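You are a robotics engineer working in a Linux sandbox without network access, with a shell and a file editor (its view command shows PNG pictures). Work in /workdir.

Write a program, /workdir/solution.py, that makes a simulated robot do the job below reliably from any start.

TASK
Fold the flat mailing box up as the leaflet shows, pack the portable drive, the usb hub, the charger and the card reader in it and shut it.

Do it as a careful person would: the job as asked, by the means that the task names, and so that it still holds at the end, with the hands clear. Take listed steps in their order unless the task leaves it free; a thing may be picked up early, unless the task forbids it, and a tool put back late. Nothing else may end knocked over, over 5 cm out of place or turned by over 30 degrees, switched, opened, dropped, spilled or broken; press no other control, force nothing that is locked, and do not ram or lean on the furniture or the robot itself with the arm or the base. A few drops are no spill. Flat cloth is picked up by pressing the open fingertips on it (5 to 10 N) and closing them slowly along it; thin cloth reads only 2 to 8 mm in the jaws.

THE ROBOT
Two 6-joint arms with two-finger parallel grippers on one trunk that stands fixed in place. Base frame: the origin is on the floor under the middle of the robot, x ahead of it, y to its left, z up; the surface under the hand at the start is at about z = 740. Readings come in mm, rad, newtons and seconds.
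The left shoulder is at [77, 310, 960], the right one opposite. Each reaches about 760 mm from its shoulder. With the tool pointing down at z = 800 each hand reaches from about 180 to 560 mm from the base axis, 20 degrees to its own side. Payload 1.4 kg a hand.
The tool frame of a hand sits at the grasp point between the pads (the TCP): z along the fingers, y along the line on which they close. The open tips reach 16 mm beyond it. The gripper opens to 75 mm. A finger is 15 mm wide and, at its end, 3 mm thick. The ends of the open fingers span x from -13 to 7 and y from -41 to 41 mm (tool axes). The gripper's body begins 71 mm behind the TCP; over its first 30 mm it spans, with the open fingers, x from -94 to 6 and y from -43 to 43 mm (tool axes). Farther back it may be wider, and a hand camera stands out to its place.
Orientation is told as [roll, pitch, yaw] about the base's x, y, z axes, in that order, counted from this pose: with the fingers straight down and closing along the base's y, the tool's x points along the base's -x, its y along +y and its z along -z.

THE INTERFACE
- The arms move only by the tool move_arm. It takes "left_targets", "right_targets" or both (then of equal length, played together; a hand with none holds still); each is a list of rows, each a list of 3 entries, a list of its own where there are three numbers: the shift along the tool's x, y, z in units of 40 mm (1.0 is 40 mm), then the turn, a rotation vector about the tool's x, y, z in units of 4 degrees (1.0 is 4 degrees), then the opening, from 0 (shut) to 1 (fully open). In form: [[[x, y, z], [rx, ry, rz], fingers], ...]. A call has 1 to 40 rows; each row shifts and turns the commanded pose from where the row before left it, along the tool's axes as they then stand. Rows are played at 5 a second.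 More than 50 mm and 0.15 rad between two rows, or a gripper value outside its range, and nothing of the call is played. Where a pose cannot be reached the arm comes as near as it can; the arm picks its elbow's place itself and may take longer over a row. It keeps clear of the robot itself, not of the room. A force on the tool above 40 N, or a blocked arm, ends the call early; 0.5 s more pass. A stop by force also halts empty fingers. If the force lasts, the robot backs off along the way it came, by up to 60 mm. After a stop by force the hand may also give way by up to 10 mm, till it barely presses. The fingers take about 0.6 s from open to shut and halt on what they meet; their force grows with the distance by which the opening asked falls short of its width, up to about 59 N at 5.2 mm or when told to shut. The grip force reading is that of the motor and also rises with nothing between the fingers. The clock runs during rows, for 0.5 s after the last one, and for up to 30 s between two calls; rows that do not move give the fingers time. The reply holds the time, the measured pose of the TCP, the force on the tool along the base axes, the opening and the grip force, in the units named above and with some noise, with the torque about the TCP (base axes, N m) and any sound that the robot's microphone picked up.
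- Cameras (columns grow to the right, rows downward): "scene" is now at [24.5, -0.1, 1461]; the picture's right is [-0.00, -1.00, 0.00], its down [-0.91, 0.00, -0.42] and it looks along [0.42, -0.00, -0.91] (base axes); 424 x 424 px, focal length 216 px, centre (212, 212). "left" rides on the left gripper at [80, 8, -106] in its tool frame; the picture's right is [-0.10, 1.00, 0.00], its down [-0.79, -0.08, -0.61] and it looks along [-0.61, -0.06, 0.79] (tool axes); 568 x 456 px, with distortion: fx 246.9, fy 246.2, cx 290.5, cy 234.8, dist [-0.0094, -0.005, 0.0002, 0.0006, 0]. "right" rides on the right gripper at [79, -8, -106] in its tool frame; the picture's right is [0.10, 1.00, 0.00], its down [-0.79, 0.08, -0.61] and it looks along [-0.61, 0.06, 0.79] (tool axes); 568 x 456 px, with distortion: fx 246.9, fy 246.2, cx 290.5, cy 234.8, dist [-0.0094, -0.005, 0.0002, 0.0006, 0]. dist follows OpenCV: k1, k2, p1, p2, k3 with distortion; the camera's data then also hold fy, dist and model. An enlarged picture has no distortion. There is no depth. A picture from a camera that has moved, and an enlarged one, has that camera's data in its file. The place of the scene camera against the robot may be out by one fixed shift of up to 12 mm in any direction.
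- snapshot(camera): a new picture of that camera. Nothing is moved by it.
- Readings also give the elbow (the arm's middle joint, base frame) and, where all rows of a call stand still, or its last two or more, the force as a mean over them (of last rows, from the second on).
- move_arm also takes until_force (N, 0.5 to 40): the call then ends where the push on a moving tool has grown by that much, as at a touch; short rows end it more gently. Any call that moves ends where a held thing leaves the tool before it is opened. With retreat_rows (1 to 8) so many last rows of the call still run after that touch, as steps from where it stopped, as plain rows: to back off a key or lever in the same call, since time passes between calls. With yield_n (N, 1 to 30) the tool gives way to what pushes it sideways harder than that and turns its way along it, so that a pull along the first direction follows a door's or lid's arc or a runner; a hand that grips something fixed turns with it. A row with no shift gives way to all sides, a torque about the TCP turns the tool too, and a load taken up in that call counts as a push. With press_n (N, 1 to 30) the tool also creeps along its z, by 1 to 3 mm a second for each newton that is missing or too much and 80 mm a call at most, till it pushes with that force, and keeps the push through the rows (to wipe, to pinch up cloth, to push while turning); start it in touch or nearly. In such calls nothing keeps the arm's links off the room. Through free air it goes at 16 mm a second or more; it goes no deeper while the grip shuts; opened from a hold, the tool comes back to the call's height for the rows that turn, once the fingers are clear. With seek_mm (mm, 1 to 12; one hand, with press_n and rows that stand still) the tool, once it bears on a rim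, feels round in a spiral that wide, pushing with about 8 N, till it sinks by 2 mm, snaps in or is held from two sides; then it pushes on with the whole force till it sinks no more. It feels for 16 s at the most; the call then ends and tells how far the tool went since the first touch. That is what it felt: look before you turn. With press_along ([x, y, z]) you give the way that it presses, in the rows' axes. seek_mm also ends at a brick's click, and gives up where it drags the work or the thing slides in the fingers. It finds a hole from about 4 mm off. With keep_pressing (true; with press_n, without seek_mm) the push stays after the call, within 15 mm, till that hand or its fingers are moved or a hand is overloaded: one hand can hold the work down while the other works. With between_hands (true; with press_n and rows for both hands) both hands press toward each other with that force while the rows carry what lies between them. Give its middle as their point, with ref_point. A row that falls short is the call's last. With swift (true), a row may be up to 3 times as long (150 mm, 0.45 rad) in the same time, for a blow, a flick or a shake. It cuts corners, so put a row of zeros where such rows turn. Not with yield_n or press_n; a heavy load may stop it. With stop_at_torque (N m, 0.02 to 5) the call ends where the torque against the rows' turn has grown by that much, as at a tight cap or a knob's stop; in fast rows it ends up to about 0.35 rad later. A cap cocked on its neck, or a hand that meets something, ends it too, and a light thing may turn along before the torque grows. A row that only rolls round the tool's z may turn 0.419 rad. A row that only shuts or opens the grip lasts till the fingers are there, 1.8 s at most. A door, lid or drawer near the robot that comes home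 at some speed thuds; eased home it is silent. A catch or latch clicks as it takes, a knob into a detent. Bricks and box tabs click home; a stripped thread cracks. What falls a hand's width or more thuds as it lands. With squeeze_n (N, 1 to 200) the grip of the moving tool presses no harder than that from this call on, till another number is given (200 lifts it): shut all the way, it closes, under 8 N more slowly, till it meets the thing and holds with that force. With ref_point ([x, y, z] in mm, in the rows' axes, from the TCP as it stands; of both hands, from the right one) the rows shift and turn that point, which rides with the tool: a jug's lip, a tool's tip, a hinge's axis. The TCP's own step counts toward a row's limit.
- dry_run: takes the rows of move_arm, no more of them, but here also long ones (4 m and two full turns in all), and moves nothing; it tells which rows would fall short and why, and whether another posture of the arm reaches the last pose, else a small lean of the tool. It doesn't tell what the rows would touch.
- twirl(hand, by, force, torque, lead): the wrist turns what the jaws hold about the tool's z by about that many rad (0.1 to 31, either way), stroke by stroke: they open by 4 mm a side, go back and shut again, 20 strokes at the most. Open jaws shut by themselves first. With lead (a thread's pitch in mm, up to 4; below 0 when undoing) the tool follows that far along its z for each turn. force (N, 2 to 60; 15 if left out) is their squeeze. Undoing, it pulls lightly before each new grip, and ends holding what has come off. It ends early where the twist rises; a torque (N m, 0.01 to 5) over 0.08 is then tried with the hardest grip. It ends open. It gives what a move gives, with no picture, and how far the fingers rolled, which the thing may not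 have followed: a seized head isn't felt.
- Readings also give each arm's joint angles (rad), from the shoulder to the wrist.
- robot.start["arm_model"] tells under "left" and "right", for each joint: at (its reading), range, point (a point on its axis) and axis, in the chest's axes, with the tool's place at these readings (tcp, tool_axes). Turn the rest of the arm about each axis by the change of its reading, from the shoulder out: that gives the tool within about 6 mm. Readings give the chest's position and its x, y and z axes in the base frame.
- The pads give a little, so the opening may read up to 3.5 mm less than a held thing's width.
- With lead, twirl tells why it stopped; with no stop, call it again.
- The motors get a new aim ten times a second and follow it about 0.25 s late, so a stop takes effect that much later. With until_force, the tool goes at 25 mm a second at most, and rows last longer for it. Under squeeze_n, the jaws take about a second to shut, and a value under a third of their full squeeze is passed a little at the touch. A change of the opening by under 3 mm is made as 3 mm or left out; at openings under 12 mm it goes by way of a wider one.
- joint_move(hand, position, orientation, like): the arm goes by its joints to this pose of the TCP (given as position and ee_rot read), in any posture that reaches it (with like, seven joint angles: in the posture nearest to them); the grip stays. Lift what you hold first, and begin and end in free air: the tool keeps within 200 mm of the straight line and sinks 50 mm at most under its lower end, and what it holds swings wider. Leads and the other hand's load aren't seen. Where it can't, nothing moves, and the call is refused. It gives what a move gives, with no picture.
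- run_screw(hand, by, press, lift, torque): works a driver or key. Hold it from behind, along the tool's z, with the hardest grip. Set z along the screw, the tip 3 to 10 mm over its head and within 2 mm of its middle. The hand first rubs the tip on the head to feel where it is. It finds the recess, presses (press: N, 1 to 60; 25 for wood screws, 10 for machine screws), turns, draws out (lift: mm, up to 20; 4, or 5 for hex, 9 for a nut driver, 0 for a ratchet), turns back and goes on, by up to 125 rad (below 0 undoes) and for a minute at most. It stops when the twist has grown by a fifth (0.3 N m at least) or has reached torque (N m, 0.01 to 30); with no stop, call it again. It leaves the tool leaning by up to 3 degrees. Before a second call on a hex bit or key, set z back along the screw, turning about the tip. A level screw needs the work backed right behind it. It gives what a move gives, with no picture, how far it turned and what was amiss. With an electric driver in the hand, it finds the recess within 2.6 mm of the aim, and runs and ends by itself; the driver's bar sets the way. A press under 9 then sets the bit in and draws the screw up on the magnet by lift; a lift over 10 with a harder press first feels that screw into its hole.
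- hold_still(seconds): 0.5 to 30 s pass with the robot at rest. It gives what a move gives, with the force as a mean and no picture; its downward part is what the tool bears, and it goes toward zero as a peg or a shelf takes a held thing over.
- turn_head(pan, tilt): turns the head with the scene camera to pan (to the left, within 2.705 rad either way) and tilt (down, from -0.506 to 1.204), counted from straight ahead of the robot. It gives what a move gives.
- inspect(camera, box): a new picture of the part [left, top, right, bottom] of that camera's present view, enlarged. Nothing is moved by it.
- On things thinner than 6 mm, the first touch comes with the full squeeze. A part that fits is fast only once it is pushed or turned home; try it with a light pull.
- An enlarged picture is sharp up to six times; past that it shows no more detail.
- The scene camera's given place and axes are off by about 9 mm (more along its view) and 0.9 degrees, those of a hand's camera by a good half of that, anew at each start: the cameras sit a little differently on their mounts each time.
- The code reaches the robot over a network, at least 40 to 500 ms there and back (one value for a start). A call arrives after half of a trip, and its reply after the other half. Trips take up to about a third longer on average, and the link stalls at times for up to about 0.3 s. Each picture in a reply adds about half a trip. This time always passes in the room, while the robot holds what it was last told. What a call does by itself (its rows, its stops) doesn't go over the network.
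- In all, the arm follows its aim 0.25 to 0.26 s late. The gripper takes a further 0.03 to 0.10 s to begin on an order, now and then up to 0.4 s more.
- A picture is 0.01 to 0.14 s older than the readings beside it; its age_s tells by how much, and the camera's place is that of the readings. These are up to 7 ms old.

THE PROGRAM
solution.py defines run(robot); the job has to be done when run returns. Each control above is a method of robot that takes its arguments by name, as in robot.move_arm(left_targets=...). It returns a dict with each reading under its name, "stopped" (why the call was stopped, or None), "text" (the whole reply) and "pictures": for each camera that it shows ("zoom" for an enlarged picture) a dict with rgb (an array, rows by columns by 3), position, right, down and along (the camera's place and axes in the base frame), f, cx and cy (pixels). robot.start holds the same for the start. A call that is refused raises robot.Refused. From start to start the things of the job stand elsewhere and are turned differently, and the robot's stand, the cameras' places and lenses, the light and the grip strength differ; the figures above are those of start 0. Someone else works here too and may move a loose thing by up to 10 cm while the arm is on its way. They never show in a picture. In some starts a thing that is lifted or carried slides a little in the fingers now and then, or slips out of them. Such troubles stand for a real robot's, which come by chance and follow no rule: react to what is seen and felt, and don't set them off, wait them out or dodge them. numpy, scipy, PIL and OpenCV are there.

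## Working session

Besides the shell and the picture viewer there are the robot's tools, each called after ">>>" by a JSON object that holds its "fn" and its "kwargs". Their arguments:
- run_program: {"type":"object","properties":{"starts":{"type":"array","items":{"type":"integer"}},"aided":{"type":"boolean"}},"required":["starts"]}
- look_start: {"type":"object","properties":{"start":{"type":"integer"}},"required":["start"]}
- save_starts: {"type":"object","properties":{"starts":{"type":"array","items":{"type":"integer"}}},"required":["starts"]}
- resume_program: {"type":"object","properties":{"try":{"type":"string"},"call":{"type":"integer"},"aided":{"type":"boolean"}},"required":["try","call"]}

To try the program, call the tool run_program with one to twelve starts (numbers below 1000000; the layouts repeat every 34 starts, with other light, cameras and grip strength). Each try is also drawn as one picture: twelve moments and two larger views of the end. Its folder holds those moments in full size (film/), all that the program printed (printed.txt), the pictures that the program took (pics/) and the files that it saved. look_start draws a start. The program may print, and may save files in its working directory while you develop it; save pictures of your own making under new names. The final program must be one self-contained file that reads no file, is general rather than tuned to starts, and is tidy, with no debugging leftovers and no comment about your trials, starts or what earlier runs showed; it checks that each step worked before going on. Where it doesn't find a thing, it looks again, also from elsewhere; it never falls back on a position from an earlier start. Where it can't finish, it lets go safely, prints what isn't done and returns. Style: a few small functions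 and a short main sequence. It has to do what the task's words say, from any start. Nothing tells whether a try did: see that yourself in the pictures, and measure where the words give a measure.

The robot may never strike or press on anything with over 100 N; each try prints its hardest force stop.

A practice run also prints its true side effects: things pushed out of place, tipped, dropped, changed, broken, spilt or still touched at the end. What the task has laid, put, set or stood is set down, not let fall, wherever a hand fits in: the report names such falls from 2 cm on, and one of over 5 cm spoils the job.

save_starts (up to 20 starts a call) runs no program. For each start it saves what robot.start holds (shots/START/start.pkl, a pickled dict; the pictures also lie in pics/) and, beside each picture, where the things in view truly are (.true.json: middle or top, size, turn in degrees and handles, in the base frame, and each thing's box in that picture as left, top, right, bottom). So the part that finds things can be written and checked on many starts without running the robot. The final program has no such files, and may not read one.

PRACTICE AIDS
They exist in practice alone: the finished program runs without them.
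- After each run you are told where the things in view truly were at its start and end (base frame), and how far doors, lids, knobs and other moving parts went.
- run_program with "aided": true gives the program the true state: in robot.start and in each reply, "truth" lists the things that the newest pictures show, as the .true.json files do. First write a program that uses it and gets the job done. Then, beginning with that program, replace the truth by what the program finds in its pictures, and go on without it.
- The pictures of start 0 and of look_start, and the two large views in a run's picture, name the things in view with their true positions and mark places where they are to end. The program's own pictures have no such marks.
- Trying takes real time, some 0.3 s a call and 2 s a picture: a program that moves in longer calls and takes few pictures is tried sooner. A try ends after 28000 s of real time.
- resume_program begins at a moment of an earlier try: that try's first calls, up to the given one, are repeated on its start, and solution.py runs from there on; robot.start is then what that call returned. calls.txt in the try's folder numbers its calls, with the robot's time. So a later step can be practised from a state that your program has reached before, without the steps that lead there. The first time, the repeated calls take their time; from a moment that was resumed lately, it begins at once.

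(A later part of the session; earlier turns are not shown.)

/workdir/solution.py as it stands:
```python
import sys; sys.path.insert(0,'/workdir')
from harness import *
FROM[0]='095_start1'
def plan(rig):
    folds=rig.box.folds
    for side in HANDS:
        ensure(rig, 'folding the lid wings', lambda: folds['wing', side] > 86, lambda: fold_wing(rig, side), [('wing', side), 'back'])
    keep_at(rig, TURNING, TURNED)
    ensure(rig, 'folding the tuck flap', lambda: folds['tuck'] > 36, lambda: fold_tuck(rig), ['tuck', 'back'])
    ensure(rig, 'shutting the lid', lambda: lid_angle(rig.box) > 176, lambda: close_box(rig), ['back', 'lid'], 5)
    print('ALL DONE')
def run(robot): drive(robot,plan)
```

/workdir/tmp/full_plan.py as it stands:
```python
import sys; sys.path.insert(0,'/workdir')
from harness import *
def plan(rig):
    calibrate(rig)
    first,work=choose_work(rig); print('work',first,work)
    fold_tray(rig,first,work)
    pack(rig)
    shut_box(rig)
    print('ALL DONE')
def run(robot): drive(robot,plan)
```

```bash
cd /workdir && cat > sw.sh <<'EOF'
#!/bin/bash
for f in "$@"; do echo "== $f"; grep -E "sweep:|fold_flap:" runs/$f/trace.txt | python3 -c "
import sys,re,math
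out=[]
for l in sys.stdin:
    if 'sweep:' in l:
        m=re.search(r'([lr])\[(-?\d+) (-?\d+) (-?\d+)\] lag\[(-?\d+) (-?\d+) (-?\d+)\] F\[(-?\d+) (-?\d+) (-?\d+)\]',l)
        if not m: continue
        h=m.group(1); u,v,z,lu,lv,lz,fu,fv,fz=map(int,m.groups()[1:])
        a=re.search(r'(?:LW|LF)=(-?\d+)',l); a=a.group(1) if a else '-'
        if abs(v)>40: x=abs(v)-97; f=abs(fv)
        else: x=u-251; f=fu
        out.append(f'{a}/r{math.hypot(x,z-1.3):.0f}/F{f},{fz}')
    elif out: print(' ',h,' '.join(out)); out=[]
if out: print(' ',h,' '.join(out))
"; done
EOF
chmod +x sw.sh; ./sw.sh 097_start1; grep LOOK runs/097_start1/trace.txt; awk '/swing_lid_over/{f=1} f' runs/097_start1/trace.txt | cut -c1-170; cat tmp/evalplan.txt | tail -n +13
```

```text
== 097_start1
  l 68/r23/F1,-1 76/r23/F1,-1 85/r23/F3,-1 95/r24/F2,-1 108/r25/F3,0 121/r27/F4,0 136/r27/F5,1 151/r28/F5,3
  r 24/r26/F8,-3 39/r25/F7,-1 68/r28/F5,-2 -/r22/F4,-1 72/r23/F6,-1 81/r24/F5,-1 96/r25/F5,0 103/r25/F6,0 116/r26/F5,1 130/r27/F5,3 145/r27/F5,3
  r 66/r24/F5,-3 78/r25/F6,-2 95/r25/F5,0 105/r26/F6,0
22 t937 LOOK q0.83 [345.  -10.2  -0.1] true-[-1.   6.2  0.1] LLW=94(nan) BW=4(nan) 0.7s
46 t978 LOOK q0.83 [346.   -9.5   0.8] true-[-1.   6.5  0.2] RLW=96(nan) BW=4(nan) 0.8s
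54 t999 LOOK q0.83 [384.2  59.  -88.6] true-[-0.2  7.  -0.4]  0.3s
70 t1030 LOOK q0.87 [384.8  57.  -88.6] true-[-0.8  8.  -0.4] LF=62(52) BW=4(nan) 0.7s
99 t1088 LOOK q0.86 [385.5  64.8 -88.5] true-[-1.5  8.2  0.5] BW=90(nan) L=83(nan) 1.4s
105 t1103 LOOK q0.85 [387.2  68.5 -89.2] true-[-1.2  8.5  0.2] BW=88(nan) L=84(nan) 1.4s
111 t1118 LOOK q0.86 [388.2  71.5 -89.4] true-[-1.2  8.5  0.4] BW=89(nan) L=82(nan) 1.7s
117 t1133 LOOK q0.83 [388.   71.8 -89.5] true-[-1.   8.2  0.5] BW=91(nan) L=88(nan) 0.6s
76 swing_lid_over:1671 r[229 1 7] lag[-1 -1 1] F[1 2 -1] LF=56 
77 swing_lid_over:1672 r[11 1 148] lag[3 -1 1] F[2 -2 0] LF=52 L=29 
78 swing_lid_over:1674 r[5 2 85] lag[5 -2 -2] F[0 -1 2] L=60 BW=91 
79 swing_lid_over:1675 l[-126 1 125] lag[1 -1 0] F[0 0 -1] RBE=91 
80 shut_lid:1682 l[-27 -1 107] lag[0 1 2] F[-1 -2 1] o41.9  
81 shut_lid:1683 l[-33 0 98] lag[4 0 6] F[2 1 0] o41.9 r[18 -2 88] lag[-4 2 4] F[-1 1 -1] L=64 
82 shut_lid:1685 r[82 0 34] lag[-1 0 1] F[-1 -1 1]  
83 shut_lid:1689 l[-32 -1 97] lag[4 1 6] F[0 2 1] o39.0 r[69 3 38] lag[3 -3 -3] F[1 -2 0] LF=58 
84 shut_lid:1689 l[-30 -1 97] lag[3 1 5] F[-2 1 1] o36.1 r[68 3 37] lag[3 -3 -2] F[3 -2 1] LF=73 L=65 
85 shut_lid:1689 l[-28 -1 98] lag[2 1 3] F[-4 1 2] o33.3 r[68 2 38] lag[2 -2 -3] F[6 -2 1] LF=92 
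86 shut_lid:1689 l[-27 -2 96] lag[1 2 4] F[-5 1 3] o30.6 r[67 2 38] lag[1 -2 -3] F[6 -1 0] LF=110 
87 shut_lid:1689 l[-28 -2 94] lag[2 2 4] F[-5 0 3] o30.6 r[67 2 38] lag[1 -2 -3] F[8 -2 1] LF=112 L=67 
88 shut_lid:1689 l[-29 -2 88] lag[0 2 3] F[-5 1 2] o30.6 r[67 2 38] lag[1 -2 -3] F[8 -1 2] LF=118 L=71 
89 shut_lid:1689 l[-29 -2 83] lag[-3 2 2] F[-4 0 2] o30.6 r[67 2 38] lag[1 -2 -3] F[7 -1 1] LF=120 
90 shut_lid:1689 l[-28 -1 81] lag[-5 1 -1] F[-4 1 1] o30.6 r[66 2 38] lag[2 -2 -3] F[5 -2 1] LF=123 
91 shut_lid:1689 l[-30 -1 77] lag[-6 1 -3] F[-1 0 2] o30.7 r[67 2 37] lag[2 -2 -2] F[2 1 0] L=74 
92 shut_lid:1689 l[-30 -1 74] lag[-7 1 -6] F[-1 0 1] o31.6 r[67 3 37] lag[3 -3 -2] F[1 0 0] LF=121 L=76 
93 shut_lid:1694 l[-37 0 69] lag[-4 0 -1] F[0 0 2] o31.3 r[77 1 35] lag[-1 -1 0] F[0 2 -1] LF=112 L=79 
94 shut_lid:1695 r[-8 -3 62] lag[-4 3 1] F[2 0 6]  
95 shut_lid:1696 l[-151 1 120] lag[1 -1 0] F[0 0 -1] o33.9 L=83 LF=91 BW=86 RBE=89 LBE=90 @384,73,-88 dri:437,69,11,y2 hub:383,71,12,y-178 cha:327,39,13,y-87 rea:323,95,1
96 press_lid_home:1701 r[-9 -1 55] lag[-4 1 -7] F[3 -1 17] L=86 
97 lift_off:975 r[-12 2 81] lag[-1 -2 -1] F[1 -1 0]  
99 t1088 LOOK q0.86 [385.5  64.8 -88.5] true-[-1.5  8.2  0.5] BW=90(nan) L=83(nan) 1.4s
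101 come_down:980 r[-8 2 80] lag[0 -2 0] F[-1 0 1]  
102 press_lid_home:1701 r[-2 -1 53] lag[-12 1 -6] F[5 -3 25] BW=88 
103 lift_off:975 r[-10 1 78] lag[-3 -1 2] F[0 0 0] L=85 @386,77,-89 dri:439,72,11,y1 hub:385,75,12,y-179 cha:329,43,13,y-88 rea:325,101,11,y91 
105 t1103 LOOK q0.85 [387.2  68.5 -89.2] true-[-1.2  8.5  0.2] BW=88(nan) L=84(nan) 1.4s
107 come_down:980 r[-7 2 78] lag[0 -2 1] F[0 2 1]  
108 press_lid_home:1701 r[-2 -2 54] lag[-11 2 -6] F[5 -3 25]  
109 lift_off:975 r[-13 2 79] lag[0 -2 1] F[-1 -1 0] @387,80,-89 hub:386,78,12,y-179 cha:330,46,13,y-88 rea:327,105,11,y90 
111 t1118 LOOK q0.86 [388.2  71.5 -89.4] true-[-1.2  8.5  0.4] BW=89(nan) L=82(nan) 1.7s
113 come_down:980 r[-6 2 79] lag[-1 -2 1] F[0 1 0]  
114 press_lid_home:1701 r[-4 0 42] lag[-9 0 6] F[1 -1 19] L=92 BW=90 LF=88 
115 lift_off:975 r[-12 5 80] lag[-1 -5 0] F[-1 0 0] BW=87 dri:440,75,11,y1 
117 t1133 LOOK q0.83 [388.   71.8 -89.5] true-[-1.   8.2  0.5] BW=91(nan) L=88(nan) 0.6s
ALL DONE
end t=1133 calls=117 real=281 cpu=12
```

```bash
cd /workdir && cp tmp/full_plan.py solution.py
```

```text
(no output)
```

>>> {"fn": "run_program", "kwargs": {"starts": [9,10,12,14], "aided": true}}

```text
start 9: the program ran to its end; ended at 1043 s after 577 calls; force stops 0; side effects: none; picture: runs/098_start9/film.png
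truly, at the start (base frame, mm): flat mailing box middle [419.0, 22.0, 741.0], turned -120.0 degrees; portable drive middle [367.0, 247.0, 748.0], turned -98.0 degrees; flat mailing box inside top [420.0, 21.0, 743.0], turned -120.0 degrees; usb hub middle [573.0, 193.0, 749.0], turned -77.0 degrees; charger middle [293.0, -268.0, 750.0], turned -20.0 degrees; card reader middle [467.0, -271.0, 748.0], turned -17.0 degrees; key brush middle [295.0, 495.0, 781.0], turned -90.0 degrees; air bulb middle [295.0, 435.0, 784.0], turned -90.0 degrees; lens pen middle [295.0, 555.0, 773.0], turned -90.0 degrees; flat mailing box right side middle [357.0, -86.0, 741.0], turned to 0.0 degrees (shut 90.0, open 0.0); flat mailing box right front ear middle [273.0, -38.0, 741.0], turned to -0.0 degrees (shut 90.0, open 0.0); flat mailing box right back ear middle [439.0, -132.0, 741.0], turned to 0.0 degrees (shut 90.0, open 0.0); flat mailing box front wall middle [337.0, 69.0, 741.0], turned to -0.0 degrees (shut 90.0, open 0.0); flat mailing box wall top middle [314.0, 82.0, 741.0], turned to -0.0 degrees (shut 90.0, open 0.0); flat mailing box right lid wing middle [524.0, -169.0, 741.0], turned to 0.0 degrees (shut 90.0, open 0.0); flat mailing box back wall middle [501.0, -24.0, 741.0], turned to -0.0 degrees (shut 90.0, open 0.0)
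truly, at the end (base frame, mm): flat mailing box middle [382.0, 65.0, 741.0], turned -178.0 degrees; flat mailing box inside top [382.0, 63.0, 743.0], turned -178.0 degrees; usb hub middle [420.0, 97.0, 752.0], turned 92.0 degrees; air bulb middle [295.0, 435.0, 784.0], turned -90.0 degrees; key brush middle [295.0, 495.0, 781.0], turned -90.0 degrees; lens pen middle [295.0, 555.0, 773.0], turned -90.0 degrees; purple cloth middle [474.0, 361.0, 757.0], its own corners [[372.0, 357.0, 758.0], [470.0, 315.0, 741.0], [623.0, 342.0, 741.0], [386.0, 435.0, 741.0]], 33% lying open; flat mailing box wall top middle [380.0, 133.0, 787.0], turned to 89.4 degrees (shut 90.0, open 0.0); flat mailing box front wall middle [380.0, 137.0, 764.0], turned to 89.4 degrees (shut 90.0, open 0.0); flat mailing box inner wall middle [380.0, 130.0, 765.0], turned to 89.7 degrees (shut 90.0, open 0.0); flat mailing box lid flap middle [380.0, 125.0, 764.0], turned to 85.2 degrees (shut 90.0, open 0.0); flat mailing box right side middle [280.0, 62.0, 764.0], turned to 89.7 degrees (shut 90.0, open 0.0); flat mailing box right lid wing middle [286.0, 57.0, 767.0], turned to 93.3 degrees (shut 90.0, open 0.0); kit tray middle [476.0, 590.0, 753.0], turned -90.0 degrees; supply tester middle [220.0, -710.0, 751.0], turned -176.0 degrees; flat mailing box lid middle [382.0, 58.0, 784.0], turned to 94.4 degrees (shut 90.0, open 0.0)
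truly, parts that move: flat mailing box right side turns from 90 (shut) to 0 (open) degrees: 0 at the start, 0 to 151.6 on the way, 89.7 at the end; flat mailing box right front ear turns from 90 (shut) to 0 (open) degrees: -0 at the start, -42.6 to 155.1 on the way, 89.6 at the end; flat mailing box right back ear turns from 90 (shut) to 0 (open) degrees: 0 at the start, -42.5 to 172 on the way, 89.5 at the end; flat mailing box front wall turns from 90 (shut) to 0 (open) degrees: -0 at the start, -0 to 97.5 on the way, 89.4 at the end; flat mailing box wall top turns from 90 (shut) to 0 (open) degrees: -0 at the start, -0 to 98.6 on the way, 89.4 at the end; flat mailing box right lid wing turns from 90 (shut) to 0 (open) degrees: 0 at the start, 0 to 172 on the way, 93.3 at the end; flat mailing box back wall turns from 90 (shut) to 0 (open) degrees: -0 at the start, -1.3 to 90.6 on the way, 87.3 at the end; flat mailing box left front ear turns from 90 (shut) to 0 (open) degrees: -0 at the start, -41.2 to 152 on the way, 89.6 at the end
work -1 [391.  25.   0.]
339 roll_front:1239 r[-70 -68 7] lag[1 -2 0] F[1 0 12] o8.8 IW=98 WT=82 @392,23,0 tilt1  heard: click, click
ALL DONE
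end t=1042 calls=577 real=2209 cpu=66

start 10: the program ran to its end; ended at 345 s after 247 calls; force stops 0; side effects: none; picture: runs/098_start10/film.png
truly, at the start (base frame, mm): flat mailing box middle [342.0, -123.0, 741.0], turned -63.0 degrees; portable drive middle [321.0, 105.0, 748.0], turned 22.0 degrees; flat mailing box inside top [344.0, -122.0, 743.0], turned -63.0 degrees; usb hub middle [197.0, 65.0, 749.0], turned -1.0 degrees; charger middle [240.0, -370.0, 750.0], turned -116.0 degrees; card reader middle [490.0, -347.0, 748.0], turned 153.0 degrees; flat mailing box left side middle [286.0, -12.0, 741.0], turned to 0.0 degrees (shut 90.0, open 0.0); flat mailing box left front ear middle [200.0, -56.0, 741.0], turned to -0.0 degrees (shut 90.0, open 0.0); flat mailing box left back ear middle [370.0, 30.0, 741.0], turned to 0.0 degrees (shut 90.0, open 0.0); flat mailing box right front ear middle [313.0, -277.0, 741.0], turned to -0.0 degrees (shut 90.0, open 0.0); flat mailing box wall top middle [235.0, -177.0, 741.0], turned to -0.0 degrees (shut 90.0, open 0.0); flat mailing box front wall middle [259.0, -165.0, 741.0], turned to -0.0 degrees (shut 90.0, open 0.0); flat mailing box inner wall middle [213.0, -189.0, 741.0], turned to 0.0 degrees (shut 90.0, open 0.0); flat mailing box right side middle [399.0, -233.0, 741.0], turned to 0.0 degrees (shut 90.0, open 0.0); flat mailing box back wall middle [426.0, -80.0, 741.0], turned to -0.0 degrees (shut 90.0, open 0.0); flat mailing box left lid wing middle [456.0, 64.0, 741.0], turned to 0.0 degrees (shut 90.0, open 0.0)
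truly, at the end (base frame, mm): flat mailing box middle [344.0, -119.0, 742.0], turned -64.0 degrees; portable drive middle [290.0, 133.0, 748.0], turned 23.0 degrees; flat mailing box inside top [345.0, -118.0, 743.0], turned -64.0 degrees; usb hub middle [197.0, 65.0, 749.0], turned -1.0 degrees; charger middle [240.0, -370.0, 750.0], turned -116.0 degrees; card reader middle [490.0, -347.0, 748.0], turned 153.0 degrees; key brush middle [195.0, 395.0, 781.0], turned -90.0 degrees; lens pen middle [195.0, 455.0, 773.0], turned -90.0 degrees; air bulb middle [195.0, 335.0, 784.0], turned -90.0 degrees; flat mailing box right front ear middle [312.0, -273.0, 742.0], turned to 0.0 degrees (shut 90.0, open 0.0); kit tray middle [376.0, 490.0, 753.0], turned -90.0 degrees; purple cloth middle [396.0, 246.0, 760.0], its own corners [[342.0, 172.0, 742.0], [410.0, 220.0, 741.0], [521.0, 241.0, 741.0], [290.0, 328.0, 741.0]], 31% lying open; flat mailing box inner wall middle [213.0, -183.0, 742.0], turned to -0.0 degrees (shut 90.0, open 0.0); flat mailing box wall top middle [236.0, -172.0, 742.0], turned to -0.0 degrees (shut 90.0, open 0.0); flat mailing box right side middle [399.0, -230.0, 742.0], turned to 0.0 degrees (shut 90.0, open 0.0); flat mailing box front wall middle [259.0, -160.0, 742.0], turned to 0.0 degrees (shut 90.0, open 0.0)
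truly, parts that move: flat mailing box left side turns from 90 (shut) to 0 (open) degrees: 0 at the start, 0 to 0.1 on the way, 0.1 at the end; flat mailing box left front ear turns from 90 (shut) to 0 (open) degrees: -0 at the start, -0 to -0 on the way, 0 at the end; flat mailing box left back ear turns from 90 (shut) to 0 (open) degrees: 0 at the start, 0 to 0.1 on the way, 0.1 at the end; flat mailing box right front ear turns from 90 (shut) to 0 (open) degrees: -0 at the start, -0 to -0 on the way, 0 at the end; flat mailing box wall top turns from 90 (shut) to 0 (open) degrees: -0 at the start, -0 to -0 on the way, -0 at the end; flat mailing box front wall turns from 90 (shut) to 0 (open) degrees: -0 at the start, -0 to -0 on the way, 0 at the end; flat mailing box inner wall turns from 90 (shut) to 0 (open) degrees: 0 at the start, 0 to 0 on the way, -0 at the end; flat mailing box right side turns from 90 (shut) to 0 (open) degrees: 0 at the start, 0 to 0 on the way, 0 at the end
work -1 [ 351. -100.    0.]
   TROUBLE in play: stopped in row 19 (left hand): the arm was blocked (arm near the robot's body); the commanded pose is now the measured one
moving the usb hub: stopped in row 19 (left hand): the arm was blocked (arm near the robot's body); the commanded pose is now the measured one
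   TROUBLE in play: a pose was out of reach
moving the usb hub: a pose was out of reach
   TROUBLE in play: a pose was out of reach
moving the usb hub: a pose was out of reach
   TROUBLE in play: a pose was out of reach
moving the usb hub: a pose was out of reach
   TROUBLE in play: a pose was out of reach
folding the side walls up: a pose was out of reach
   TROUBLE in play: a pose was out of reach
   TROUBLE in play: a pose was out of reach
folding the side walls up: a pose was out of reach
   TROUBLE in play: a pose was out of reach
   TROUBLE in play: a pose was out of reach
folding the side walls up: a pose was out of reach
   TROUBLE in play: a pose was out of reach
   TROUBLE in play: a pose was out of reach
folding the side walls up: a pose was out of reach
   TROUBLE in play: a pose was out of reach
ENDED GiveUp('folding the side walls up') [('plan', 6), ('fold_tray', 1744), ('ensure', 1730)]
end t=345 calls=247 real=530 cpu=42

start 12: the program ran to its end; ended at 853 s after 468 calls; force stops 0; side effects: none; picture: runs/098_start12/film.png
truly, at the start (base frame, mm): flat mailing box middle [356.0, -35.0, 741.0], turned -65.0 degrees; portable drive middle [334.0, 253.0, 748.0], turned 165.0 degrees; flat mailing box inside top [358.0, -34.0, 743.0], turned -65.0 degrees; usb hub middle [273.0, 155.0, 749.0], turned -81.0 degrees; charger middle [300.0, -246.0, 750.0], turned 71.0 degrees; card reader middle [609.0, -214.0, 748.0], turned -174.0 degrees; flat mailing box right front ear middle [320.0, -188.0, 741.0], turned to -0.0 degrees (shut 90.0, open 0.0); flat mailing box right side middle [408.0, -148.0, 741.0], turned to 0.0 degrees (shut 90.0, open 0.0); flat mailing box left side middle [305.0, 78.0, 741.0], turned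 to 0.0 degrees (shut 90.0, open 0.0); flat mailing box left front ear middle [217.0, 37.0, 741.0], turned to -0.0 degrees (shut 90.0, open 0.0); flat mailing box front wall middle [271.0, -74.0, 741.0], turned to -0.0 degrees (shut 90.0, open 0.0); flat mailing box wall top middle [247.0, -85.0, 741.0], turned to -0.0 degrees (shut 90.0, open 0.0); flat mailing box inner wall middle [224.0, -96.0, 741.0], turned to 0.0 degrees (shut 90.0, open 0.0); flat mailing box right back ear middle [493.0, -108.0, 741.0], turned to 0.0 degrees (shut 90.0, open 0.0); flat mailing box left back ear middle [390.0, 117.0, 741.0], turned to 0.0 degrees (shut 90.0, open 0.0); flat mailing box back wall middle [442.0, 4.0, 741.0], turned to -0.0 degrees (shut 90.0, open 0.0)
truly, at the end (base frame, mm): flat mailing box middle [344.0, -21.0, 741.0], turned -92.0 degrees; portable drive middle [370.0, 16.0, 751.0], turned 179.0 degrees; flat mailing box inside top [345.0, -21.0, 743.0], turned -92.0 degrees; usb hub middle [312.0, 19.0, 752.0], turned 178.0 degrees; charger middle [371.0, -75.0, 753.0], turned 179.0 degrees; card reader middle [491.0, -241.0, 748.0], turned -174.0 degrees; air bulb middle [245.0, 435.0, 784.0], turned -90.0 degrees; key brush middle [245.0, 495.0, 781.0], turned -90.0 degrees; lens pen middle [245.0, 555.0, 773.0], turned -90.0 degrees; purple cloth middle [446.0, 346.0, 760.0], its own corners [[392.0, 272.0, 742.0], [460.0, 319.0, 741.0], [571.0, 341.0, 741.0], [341.0, 427.0, 741.0]], 31% lying open; flat mailing box right side middle [341.0, -123.0, 764.0], turned to 89.2 degrees (shut 90.0, open 0.0); kit tray middle [426.0, 590.0, 753.0], turned -90.0 degrees; flat mailing box right front ear middle [273.0, -92.0, 764.0], turned to 89.6 degrees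 (shut 90.0, open 0.0); flat mailing box left side middle [347.0, 79.0, 764.0], turned to 91.7 degrees (shut 90.0, open 0.0); flat mailing box right back ear middle [408.0, -100.0, 764.0], turned to 93.0 degrees (shut 90.0, open 0.0); flat mailing box right lid wing middle [507.0, -141.0, 806.0], turned to 1.4 degrees (shut 90.0, open 0.0)
truly, parts that move: flat mailing box right front ear turns from 90 (shut) to 0 (open) degrees: -0 at the start, -38.2 to 155.1 on the way, 89.6 at the end; flat mailing box right side turns from 90 (shut) to 0 (open) degrees: 0 at the start, 0 to 150.3 on the way, 89.2 at the end; flat mailing box left side turns from 90 (shut) to 0 (open) degrees: 0 at the start, 0 to 144.8 on the way, 91.7 at the end; flat mailing box left front ear turns from 90 (shut) to 0 (open) degrees: -0 at the start, -21.4 to 157.9 on the way, 89.6 at the end; flat mailing box front wall turns from 90 (shut) to 0 (open) degrees: -0 at the start, -0 to 101.9 on the way, 89.4 at the end; flat mailing box wall top turns from 90 (shut) to 0 (open) degrees: -0 at the start, -0 to 98.5 on the way, 89.8 at the end; flat mailing box inner wall turns from 90 (shut) to 0 (open) degrees: 0 at the start, 0 to 111.2 on the way, 89.3 at the end; flat mailing box right back ear turns from 90 (shut) to 0 (open) degrees: 0 at the start, -38.1 to 172 on the way, 93 at the end
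work 1 [351. -25.   0.]
351 roll_front:1239 r[-69 -68 8] lag[0 -2 -1] F[1 0 13] o9.0 IW=99 WT=82 @351,-22,0 tilt1  heard: click, click
ENDED GiveUp('finding the portable drive') [('plan', 7), ('pack', 1543), ('__init__', 1312), ('find_device', 1294)]
end t=853 calls=468 real=1601 cpu=62

start 14: the program ran to its end; ended at 236 s after 168 calls; force stops 0; side effects: none; picture: runs/098_start14/film.png
truly, at the start (base frame, mm): flat mailing box middle [426.0, -61.0, 741.0], turned -104.0 degrees; portable drive middle [348.0, 201.0, 748.0], turned -127.0 degrees; flat mailing box inside top [428.0, -61.0, 743.0], turned -104.0 degrees; usb hub middle [674.0, 106.0, 749.0], turned -175.0 degrees; charger middle [433.0, -282.0, 750.0], turned -6.0 degrees; card reader middle [714.0, -245.0, 748.0], turned 114.0 degrees; flat mailing box right front ear middle [302.0, -158.0, 741.0], turned to -0.0 degrees (shut 90.0, open 0.0); flat mailing box right side middle [396.0, -182.0, 741.0], turned to 0.0 degrees (shut 90.0, open 0.0); flat mailing box left front ear middle [362.0, 83.0, 741.0], turned to -0.0 degrees (shut 90.0, open 0.0); flat mailing box right back ear middle [487.0, -204.0, 741.0], turned to 0.0 degrees (shut 90.0, open 0.0); flat mailing box front wall middle [335.0, -38.0, 741.0], turned to -0.0 degrees (shut 90.0, open 0.0); flat mailing box wall top middle [310.0, -32.0, 741.0], turned to -0.0 degrees (shut 90.0, open 0.0); flat mailing box inner wall middle [285.0, -26.0, 741.0], turned to -0.0 degrees (shut 90.0, open 0.0); flat mailing box left side middle [456.0, 59.0, 741.0], turned to 0.0 degrees (shut 90.0, open 0.0); flat mailing box back wall middle [518.0, -84.0, 741.0], turned to -0.0 degrees (shut 90.0, open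 0.0); flat mailing box right lid wing middle [579.0, -217.0, 741.0], turned to 0.0 degrees (shut 90.0, open 0.0)
truly, at the end (base frame, mm): flat mailing box middle [426.0, -61.0, 741.0], turned -104.0 degrees; portable drive middle [348.0, 201.0, 748.0], turned -127.0 degrees; flat mailing box inside top [428.0, -61.0, 743.0], turned -104.0 degrees; usb hub middle [673.0, 110.0, 749.0], turned -175.0 degrees; charger middle [433.0, -282.0, 750.0], turned -6.0 degrees; card reader middle [714.0, -245.0, 748.0], turned 114.0 degrees; flat mailing box lid flap middle [686.0, -126.0, 741.0], turned to 0.0 degrees (shut 90.0, open 0.0); flat mailing box right lid wing middle [579.0, -217.0, 741.0], turned to 0.0 degrees (shut 90.0, open 0.0); flat mailing box lid middle [604.0, -105.0, 741.0], turned to -0.0 degrees (shut 90.0, open 0.0); box leaflet middle [889.0, -126.0, 873.0], turned -91.0 degrees; key brush middle [345.0, 445.0, 781.0], turned -90.0 degrees; air bulb middle [345.0, 385.0, 784.0], turned -90.0 degrees; lens pen middle [345.0, 505.0, 773.0], turned -90.0 degrees; flat mailing box right back ear middle [487.0, -204.0, 741.0], turned to 0.0 degrees (shut 90.0, open 0.0); flat mailing box back wall middle [518.0, -84.0, 741.0], turned to -0.0 degrees (shut 90.0, open 0.0); flat mailing box left lid wing middle [634.0, 5.0, 741.0], turned to 0.0 degrees (shut 90.0, open 0.0)
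truly, parts that move: flat mailing box right front ear turns from 90 (shut) to 0 (open) degrees: -0 at the start, -0 to -0 on the way, -0 at the end; flat mailing box right side turns from 90 (shut) to 0 (open) degrees: 0 at the start, 0 to 0 on the way, 0 at the end; flat mailing box left front ear turns from 90 (shut) to 0 (open) degrees: -0 at the start, -0 to -0 on the way, -0 at the end; flat mailing box right back ear turns from 90 (shut) to 0 (open) degrees: 0 at the start, 0 to 0 on the way, 0 at the end; flat mailing box front wall turns from 90 (shut) to 0 (open) degrees: -0 at the start, -0 to -0 on the way, -0 at the end; flat mailing box wall top turns from 90 (shut) to 0 (open) degrees: -0 at the start, -0 to -0 on the way, -0 at the end; flat mailing box inner wall turns from 90 (shut) to 0 (open) degrees: -0 at the start, -0 to -0 on the way, -0 at the end; flat mailing box left side turns from 90 (shut) to 0 (open) degrees: 0 at the start, 0 to 0 on the way, 0 at the end
  return _nanquantile_unchecked(
work -1 [391. -50.   0.]
ENDED IndexError('index -1 is out of bounds for axis 0 with size 0') [('plan', 6), ('fold_tray', 1743), ('clear_way', 1535), ('make', 1493), ('attempt', 759), ('act', 1491), ('draw', 1474), ('look_clo
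end t=236 calls=168 real=346 cpu=25
```

```bash
cd /workdir && cut -c1-250 runs/098_start10/trace.txt | sed -n 1,60p
```

```text
2 park:698 @342,-123,27 dri:321,105,8,y22 hub:197,65,9,y-1 cha:240,-370,10,y-116 rea:490,-347,8,y153 
4 t5 LOOK q0.72 [ 322.8 -106.2   27.4] true-[ 19.2 -16.8  -0.4]  0.4s
5 t5 LOOK q0.77 [ 323.  -106.2   27.4] true-[ 19.  -16.8  -0.4]  0.2s
73 t99 LOOK q0.77 [ 323.2 -106.2   27.4] true-[ 18.8 -16.8  -0.4]  0.2s
141 t188 LOOK q0.77 [ 323.2 -106.2   27.4] true-[ 18.8 -16.8  -0.4]  0.1s
143 HOVER portable drive q0.70 [316.  105.5 112.5] d[-1.  0.  0.] err[-2 -1  0]
144 HOVER usb hub q0.36 [197.  66.  90.] d[ 0.5  0.5 -3. ] err[3 0 1]
145 HOVER charger q0.44 [ 240.5 -370.   150. ] d[-0.5  0.   0. ] err[ 3 -1 -4]
146 HOVER card reader q0.64 [ 489.  -344.    62.2] d[-1.   0.   4.5] err[ 2  2 -1]
work -1 [ 351. -100.    0.]
148 HOVER portable drive q0.68 [316.5 105.  112.5] d[ 0.5 -1.   0. ] err[-2 -1  0]
149 HOVER usb hub q0.37 [197.  66.  90.] d[ 0.5 -0.5 -3. ] err[3 0 1]
150 HOVER charger q0.44 [ 241.  -370.   150.8] d[0. 0. 0.] err[ 4 -1 -4]
151 HOVER card reader q0.65 [ 490.  -345.    61.5] d[0. 0. 0.] err[ 3  1 -2]
154 HOVER portable drive q0.61 [317.  105.5 111. ] d[ 0.5  0.5 -1.5] err[-1 -1 -1]
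156 carry:1442 l[83 211 33] lag[2 1 1] F[1 1 2] o74.9  
157 carry:1443 l[83 213 3] lag[3 -1 1] F[1 0 1] o74.9  
158 carry:1444 l[83 214 2] lag[2 -2 2] F[1 1 2] o53.5  
159 carry:1448 l[84 212 30] lag[2 0 1] F[0 1 -2] o53.5 dri:321,103,35,y22,t1 
160 carry:1448 l[71 251 29] lag[2 0 2] F[1 -2 -2] o53.5 dri:291,132,35,y23 
161 carry:1448 l[70 252 2] lag[3 -2 2] F[-1 1 5] o53.5 dri:290,133,8,y23 
162 carry:1453 l[70 253 2] lag[2 -2 2] F[0 0 5] o53.5  
163 carry:1454 l[70 253 2] lag[3 -2 2] F[-1 0 3] o60.5  
164 carry:1455 l[72 250 95] lag[0 1 -1] F[0 0 -1] o60.5  
166 t215 LOOK q0.77 [ 339.2 -121.8   27.4] true-[ 2.8 -1.2 -0.4]  0.2s
168 HOVER portable drive q0.67 [285.5 132.5 113.2] d[-0.5 -0.5  0.8] err[-2 -2  0]
169 HOVER usb hub q0.37 [197.  66.  90.] d[ 0.5 -0.5 -3. ] err[3 0 1]
170 HOVER charger q0.44 [ 241.  -370.   150.8] d[0. 0. 0.] err[ 4 -1 -4]
171 HOVER card reader q0.64 [ 489.  -344.    62.2] d[-1.   0.   4.5] err[ 2  2 -1]
   TROUBLE in play: stopped in row 19 (left hand): the arm was blocked (arm near the robot's body); the commanded pose is now the measured one
172 hover:1420   stopped in row 19 (left hand): the arm was blocked (arm near the robot's body); the commanded pose is now the measured one
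moving the usb hub: stopped in row 19 (left hand): the arm was blocked (arm near the robot's body); the commanded pose is now the measured one
173 let_go:710 l[-19 236 234] lag[0 -1 -118] F[-2 1 -1] o74.5  
177 t231 LOOK q0.76 [ 339.2 -121.8   27.4] true-[ 2.8 -1.2 -0.4]  0.2s
179 HOVER portable drive q0.68 [285.5 132.5 113.2] d[-0.5 -0.5  0.8] err[-2 -2  0]
180 HOVER usb hub q0.37 [197.  66.  90.] d[ 0.5 -0.5 -3. ] err[3 0 1]
181 HOVER charger q0.44 [ 241.  -370.   150.8] d[0. 0. 0.] err[ 4 -1 -4]
182 HOVER card reader q0.65 [ 490.  -345.    61.5] d[0. 0. 0.] err[ 3  1 -2]
   TROUBLE in play: a pose was out of reach
183 hover:1420   left hand out of reach, approached as far as the arm can: row 19 (row 19: the arm would meet the robot's body; short by 10.0 mm and 0.035 rad)
moving the usb hub: a pose was out of reach
184 let_go:710 l[-30 236 228] lag[0 -3 -113] F[0 0 -1] o74.5  
188 t247 LOOK q0.76 [ 338.9 -121.8   27.4] true-[ 3.1 -1.2 -0.4]  0.3s
190 HOVER portable drive q0.67 [285.5 132.5 113.2] d[-0.5 -0.5  0.8] err[-1 -2  0]
191 HOVER usb hub q0.37 [197.  66.  90.] d[ 0.5 -0.5 -3. ] err[3 0 1]
192 HOVER charger q0.44 [ 241.  -370.   150.8] d[0. 0. 0.] err[ 4 -1 -4]
193 HOVER card reader q0.64 [ 489.  -344.    62.2] d[-1.   0.   4.5] err[ 2  2 -1]
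   TROUBLE in play: a pose was out of reach
194 hover:1420   left hand out of reach, approached as far as the arm can: row 19 (row 19: the arm would meet the robot's body; short by 10.0 mm and 0.035 rad)
moving the usb hub: a pose was out of reach
195 let_go:710 l[-30 237 226] lag[0 -4 -111] F[-1 0 -1] o74.5  
199 t263 LOOK q0.76 [ 339.2 -121.8   27.4] true-[ 2.8 -1.2 -0.4]  0.2s
201 HOVER portable drive q0.67 [285.5 132.5 113.2] d[-0.5 -0.5  0.8] err[-2 -2  0]
202 HOVER usb hub q0.37 [197.  66.  90.] d[ 0.5 -0.5 -3. ] err[3 0 1]
203 HOVER charger q0.44 [ 241.  -370.   150.8] d[0. 0. 0.] err[ 4 -1 -4]
204 HOVER card reader q0.65 [ 490.  -345.    61.5] d[0. 0. 0.] err[ 3  1 -2]
   TROUBLE in play: a pose was out of reach
205 hover:1420   left hand out of reach, approached as far as the arm can: row 19 (row 19: the arm would meet the robot's body; short by 10.0 mm and 0.035 rad)
moving the usb hub: a pose was out of reach
206 let_go:710 l[-31 237 226] lag[1 -3 -113] F[0 1 -1] o74.5  
```

```bash
cd /workdir && cut -c1-250 runs/098_start14/trace.txt | sed -n 1,70p; tail -32 runs/098_start12/trace.txt | cut -c1-200
```

```text
2 park:698 @426,-61,-14 dri:348,201,8,y-127 hub:674,106,9,y-175 cha:433,-282,10,y-6 rea:714,-245,8,y114 
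4 t5 LOOK q0.59 [409.5 -63.  -13.2] true-[16.5  2.  -0.8]  0.2s
5 t5 LOOK q0.76 [408.5 -63.  -13.2] true-[17.5  2.  -0.8]  0.2s
73 t106 LOOK q0.77 [408.5 -63.  -13.2] true-[17.5  2.  -0.8]  0.2s
141 t202 LOOK q0.77 [408.5 -63.  -13.2] true-[17.5  2.  -0.8]  0.2s
143 HOVER portable drive q0.77 [345.5 202.  143.2] d[-0.5 -1.  -0.8] err[-2 -3 -1]
144 HOVER usb hub q0.47 [675.  113.   95.2] d[ 0.  -1.  -1.5] err[ 2  3 -1]
145 HOVER charger q0.39 [ 437.5 -279.    81.8] d[ 1.  -0.5 12.8] err[ 5 -1 -3]
146 HOVER card reader q0.60 [ 720.  -238.    19.5] d[  0.    0.  -13.5] err[ 7  3 -5]
work -1 [391. -50.   0.]
148 HOVER portable drive q0.76 [345.5 202.  143.2] d[-0.5 -1.  -0.8] err[-2 -3 -1]
149 HOVER usb hub q0.47 [675.  113.   95.2] d[ 0.  -1.  -1.5] err[ 2  3 -1]
150 HOVER charger q0.39 [ 437.5 -279.    81.8] d[ 1.  -0.5 12.8] err[ 5 -1 -3]
151 HOVER card reader q0.60 [ 720.  -238.    19.5] d[  0.    0.  -13.5] err[ 7  3 -5]
154 HOVER usb hub q0.51 [672.5 110.5 101.2] d[-2.5 -2.5  6. ] err[-1  1  5]
155 draw:1477 l[205 223 28] lag[0 0 0] F[0 0 0]  
156 draw:1478 l[204 223 17] lag[1 -1 1] F[0 0 6]  
157 draw:1479 l[78 259 1] lag[12 -1 17] F[3 0 2] hub:673,110,9,y-175 
158 draw:1480 l[92 258 104] lag[-2 0 4] F[0 -1 -1]  
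160 t227 LOOK q0.77 [425.3 -57.4 -13.2] true-[ 0.7 -3.6 -0.8]  0.2s
162 HOVER portable drive q0.77 [345.5 202.  143.2] d[-0.5 -1.  -0.8] err[-2 -3 -1]
163 HOVER usb hub q0.48 [674.  117.   97.5] d[ 1.5  0.  -3. ] err[2 3 2]
164 HOVER charger q0.39 [ 437.5 -279.    81.8] d[ 1.  -0.5 12.8] err[ 5 -1 -3]
165 HOVER card reader q0.60 [ 720.  -238.    19.5] d[  0.    0.  -13.5] err[ 7  3 -5]
ENDED IndexError('index -1 is out of bounds for axis 0 with size 0') [('plan', 6), ('fold_tray', 1743), ('clear_way', 1535), ('make', 1493), ('attempt', 759), ('act', 1491), ('draw', 1474), ('look_closely', 1428), ('find', 100), ('find', 582), ('like
end t=236 calls=168 real=346 cpu=25
422 carry:1448 l[-2 169 59] lag[2 1 -2] F[0 0 -1] o31.1 hub:349,148,62,y178,t1 
423 carry:1448 l[-32 36 56] lag[1 3 1] F[-1 1 0] o31.1 hub:316,17,61,y178,t1 
424 carry:1448 l[-34 38 8] lag[3 1 -1] F[0 0 6] o31.1 hub:314,19,12,y178,t1 
425 carry:1453 l[-34 38 7] lag[3 1 -1] F[-1 1 4] o31.1  
426 carry:1454 l[-34 40 4] lag[3 -1 3] F[-1 1 0] o38.1 @344,-21,-2 
427 carry:1455 l[-30 36 98] lag[-1 3 -1] F[0 0 -2] o38.1  
429 t787 LOOK q0.83 [341.8 -21.5  -1.2] true-[ 2.2  0.5 -0.8]  0.4s
430 WEAK portable drive q0.60 [369.5  17.   87.8] d err[ 2  2 -2]
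431 HOVER portable drive q0.30 [370.   17.   87.8] d[0.5 0.  0. ] err[ 2  2 -2]
432 HOVER usb hub q0.28 [313.5  19.5  90.8] d[ 0.  -0.5  2.2] err[4 1 2]
433 HOVER charger q0.52 [ 301. -247.  156.] d[ 1. -1.  3.] err[ 3  0 -6]
434 HOVER card reader q0.50 [ 492.  -239.5   98.2] d[ 0.   0.5 -0.8] err[3 2 1]
437 HOVER charger q0.66 [ 301.5 -243.5  161.2] d[0.5 3.5 5.2] err[ 4  3 -1]
439 carry:1442 r[-37 -223 34] lag[2 1 0] F[0 -1 1] o61.9  
440 carry:1443 r[-38 -223 5] lag[2 1 -1] F[0 -1 0] o61.9  
441 carry:1444 r[-38 -223 4] lag[2 1 0] F[1 -1 2] o39.2  
442 carry:1448 r[-35 -223 33] lag[-1 0 -2] F[0 0 -2] o39.2 cha:303,-245,38,y71 
443 carry:1448 r[-3 -169 29] lag[3 -1 2] F[0 0 0] o39.2 cha:337,-194,33,y179,t1 
444 carry:1448 r[-1 -168 58] lag[1 -2 -1] F[0 -1 -2] o39.2 cha:339,-192,62,y179,t1 
445 carry:1448 r[32 -47 56] lag[-1 -3 1] F[-2 -1 0] o39.2 cha:375,-73,61,y179,t1 
446 carry:1448 r[28 -49 8] lag[3 -1 -2] F[-2 0 2] o39.2 cha:371,-75,13,y179,t1 
447 carry:1453 r[29 -49 8] lag[2 -1 -1] F[-1 1 3] o39.2  
448 carry:1454 r[27 -51 3] lag[4 1 3] F[0 0 0] o46.2  
449 carry:1455 r[30 -50 99] lag[1 0 -2] F[0 -1 0] o46.2  
451 t820 LOOK q0.83 [341.8 -21.8  -1.1] true-[ 2.2  0.8 -0.9]  0.2s
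452 WEAK portable drive q0.00 [460. 500.   3.] d err[ 92 485 -87]
455 WEAK portable drive q0.00 [459.  510.    2.2] d err[ 91 495 -88]
459 WEAK portable drive q0.39 [366.  11.  90.] d err[-2 -4  0]
463 WEAK portable drive q0.40 [367.   25.5  90. ] d err[-1 10  0]
467 WEAK portable drive q0.41 [365.5  24.5  91.5] d err[-2  9  2]
ENDED GiveUp('finding the portable drive') [('plan', 7), ('pack', 1543), ('__init__', 1312), ('find_device', 1294)]
end t=853 calls=468 real=1601 cpu=62
```

```bash
cd /workdir && ls runs/098_start12/pics | tail -24; cat mont.py | head -20; python3 - <<'EOF'
import cv2,glob,numpy as np
fs=sorted(glob.glob('/workdir/runs/098_start12/pics/*.png'))[-16:]
print(fs)
ims=[cv2.resize(cv2.imread(f),(400,400)) for f in fs[-12:]]
cv2.imwrite('/workdir/tmp/a.png',np.vstack([np.hstack(ims[i:i+4]) for i in range(0,12,4)]))
EOF
grep -E "^[0-9]+ " runs/098_start10/trace.txt | sed -n 60,90p | cut -c1-260
```

```text
482_zoom.json
482_zoom.png
483_zoom.json
483_zoom.png
484_zoom.json
484_zoom.png
485_zoom.json
485_zoom.png
486_zoom.json
486_zoom.png
489_right.json
489_right.png
504_zoom.json
504_zoom.png
505_zoom.json
505_zoom.png
508_left.json
508_left.png
512_left.json
512_left.png
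516_right.json
516_right.png
520_right.json
520_right.png
import sys, cv2, numpy as np
def mont(files, out, cols=3, size=None):
    ims=[cv2.imread(f) if isinstance(f,str) else f for f in files]
    if size: ims=[cv2.resize(i,(size,int(size*i.shape[0]/i.shape[1])),interpolation=cv2.INTER_AREA if size<i.shape[1] else cv2.INTER_CUBIC) for i in ims]
    h=max(i.shape[0] for i in ims); w=max(i.shape[1] for i in ims)
    rows=(len(ims)+cols-1)//cols
    M=np.zeros((rows*h,cols*w,3),np.uint8)
    for k,i in enumerate(ims):
        r,c=divmod(k,cols); M[r*h:r*h+i.shape[0],c*w:c*w+i.shape[1]]=i
        if isinstance(files[k],str):
            cv2.putText(M,files[k].split('/')[-1][:-4],(c*w+2,r*h+12),cv2.FONT_HERSHEY_SIMPLEX,0.45,(0,255,255),1)
    cv2.imwrite(out,M)
if __name__=='__main__':
    out=sys.argv[1]; cols=int(sys.argv[2]); size=int(sys.argv[3])
    mont(sys.argv[4:],out,cols,size or None)
['/workdir/runs/098_start12/pics/462_zoom.png', '/workdir/runs/098_start12/pics/463_zoom.png', '/workdir/runs/098_start12/pics/466_left.png', '/workdir/runs/098_start12/pics/481_zoom.png', '/workdir/runs/098_start12/pics/482_zoom.png', '/workdir/runs/098_start12/pics/483_zoom.png', '/workdir/runs/098_start12/pics/484_zoom.png', '/workdir/runs/098_start12/pics/485_zoom.png', '/workdir/runs/098_start12/pics/486_zoom.png', '/workdir/runs/098_start12/pics/489_right.png', '/workdir/runs/098_start12/pics/504_zoom.png', '/workdir/runs/098_start12/pics/505_zoom.png', '/workdir/runs/098_start12/pics/508_left.png', '/workdir/runs/098_start12/pics/512_left.png', '/workdir/runs/098_start12/pics/516_right.png', '/workdir/runs/098_start12/pics/520_right.png']
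222 park:698 @343,-121,27 
223 t298 LOOK q0.76 [ 339.2 -121.1   27.2] true-[ 3.8  0.1 -0.2] RS=58(0) RFE=-2(0) RBE=28(nan) 0.8s
225 hold_down:970 l[-1 65 5] lag[1 -7 6] F[0 0 1]  
226 hold_down:971 l[2 68 -1] lag[0 0 0] F[0 1 23]   left hand out of reach, approached as far as the arm can: row 6 (row 6: the arm would meet the robot's body; short by 4.0 mm and 0.017 rad)
227 let_go:710 l[2 68 -1] lag[0 0 0] F[0 1 22]   left hand out of reach, approached as far as the arm can: row 5 (row 5: the arm would meet the robot's body; short by 24.0 mm and 0.0 rad)
231 t313 LOOK q0.75 [ 339.9 -119.6   27.1] true-[ 4.1 -0.4 -0.1] RS=58(0) RFE=-2(0) RBE=41(nan) 0.8s
233 hold_down:970 l[-3 64 6] lag[3 -6 6] F[0 0 1]  
234 hold_down:971 l[1 68 -1] lag[0 0 0] F[0 1 22]   left hand out of reach, approached as far as the arm can: row 7 (row 7: the arm would meet the robot's body; short by 18.0 mm and 0.052 rad)
235 let_go:710 l[1 68 -1] lag[0 0 0] F[0 1 23]   left hand out of reach, approached as far as the arm can: row 5 (row 5: the arm would meet the robot's body; short by 23.0 mm and 0.0 rad)
238 park:698 @344,-119,26 
239 t329 LOOK q0.76 [ 340.2 -118.6   26.9] true-[ 3.8 -0.4 -0.9] RS=57(0) RFE=-1(0) RBE=32(nan) 0.8s
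241 hold_down:970 l[-1 65 5] lag[1 -7 6] F[0 1 1]  
242 hold_down:971 l[1 69 -1] lag[0 0 0] F[-1 1 22]   left hand out of reach, approached as far as the arm can: row 7 (row 7: the arm would meet the robot's body; short by 18.0 mm and 0.052 rad)
243 let_go:710 l[1 69 -1] lag[0 0 0] F[1 1 21]   left hand out of reach, approached as far as the arm can: row 5 (row 5: the arm would meet the robot's body; short by 22.0 mm and 0.0 rad)
247 t345 LOOK q0.75 [ 340.2 -118.3   26.9] true-[ 3.8 -0.7 -0.9] RS=58(0) RFE=0(0) RBE=40(nan) 0.7s
```

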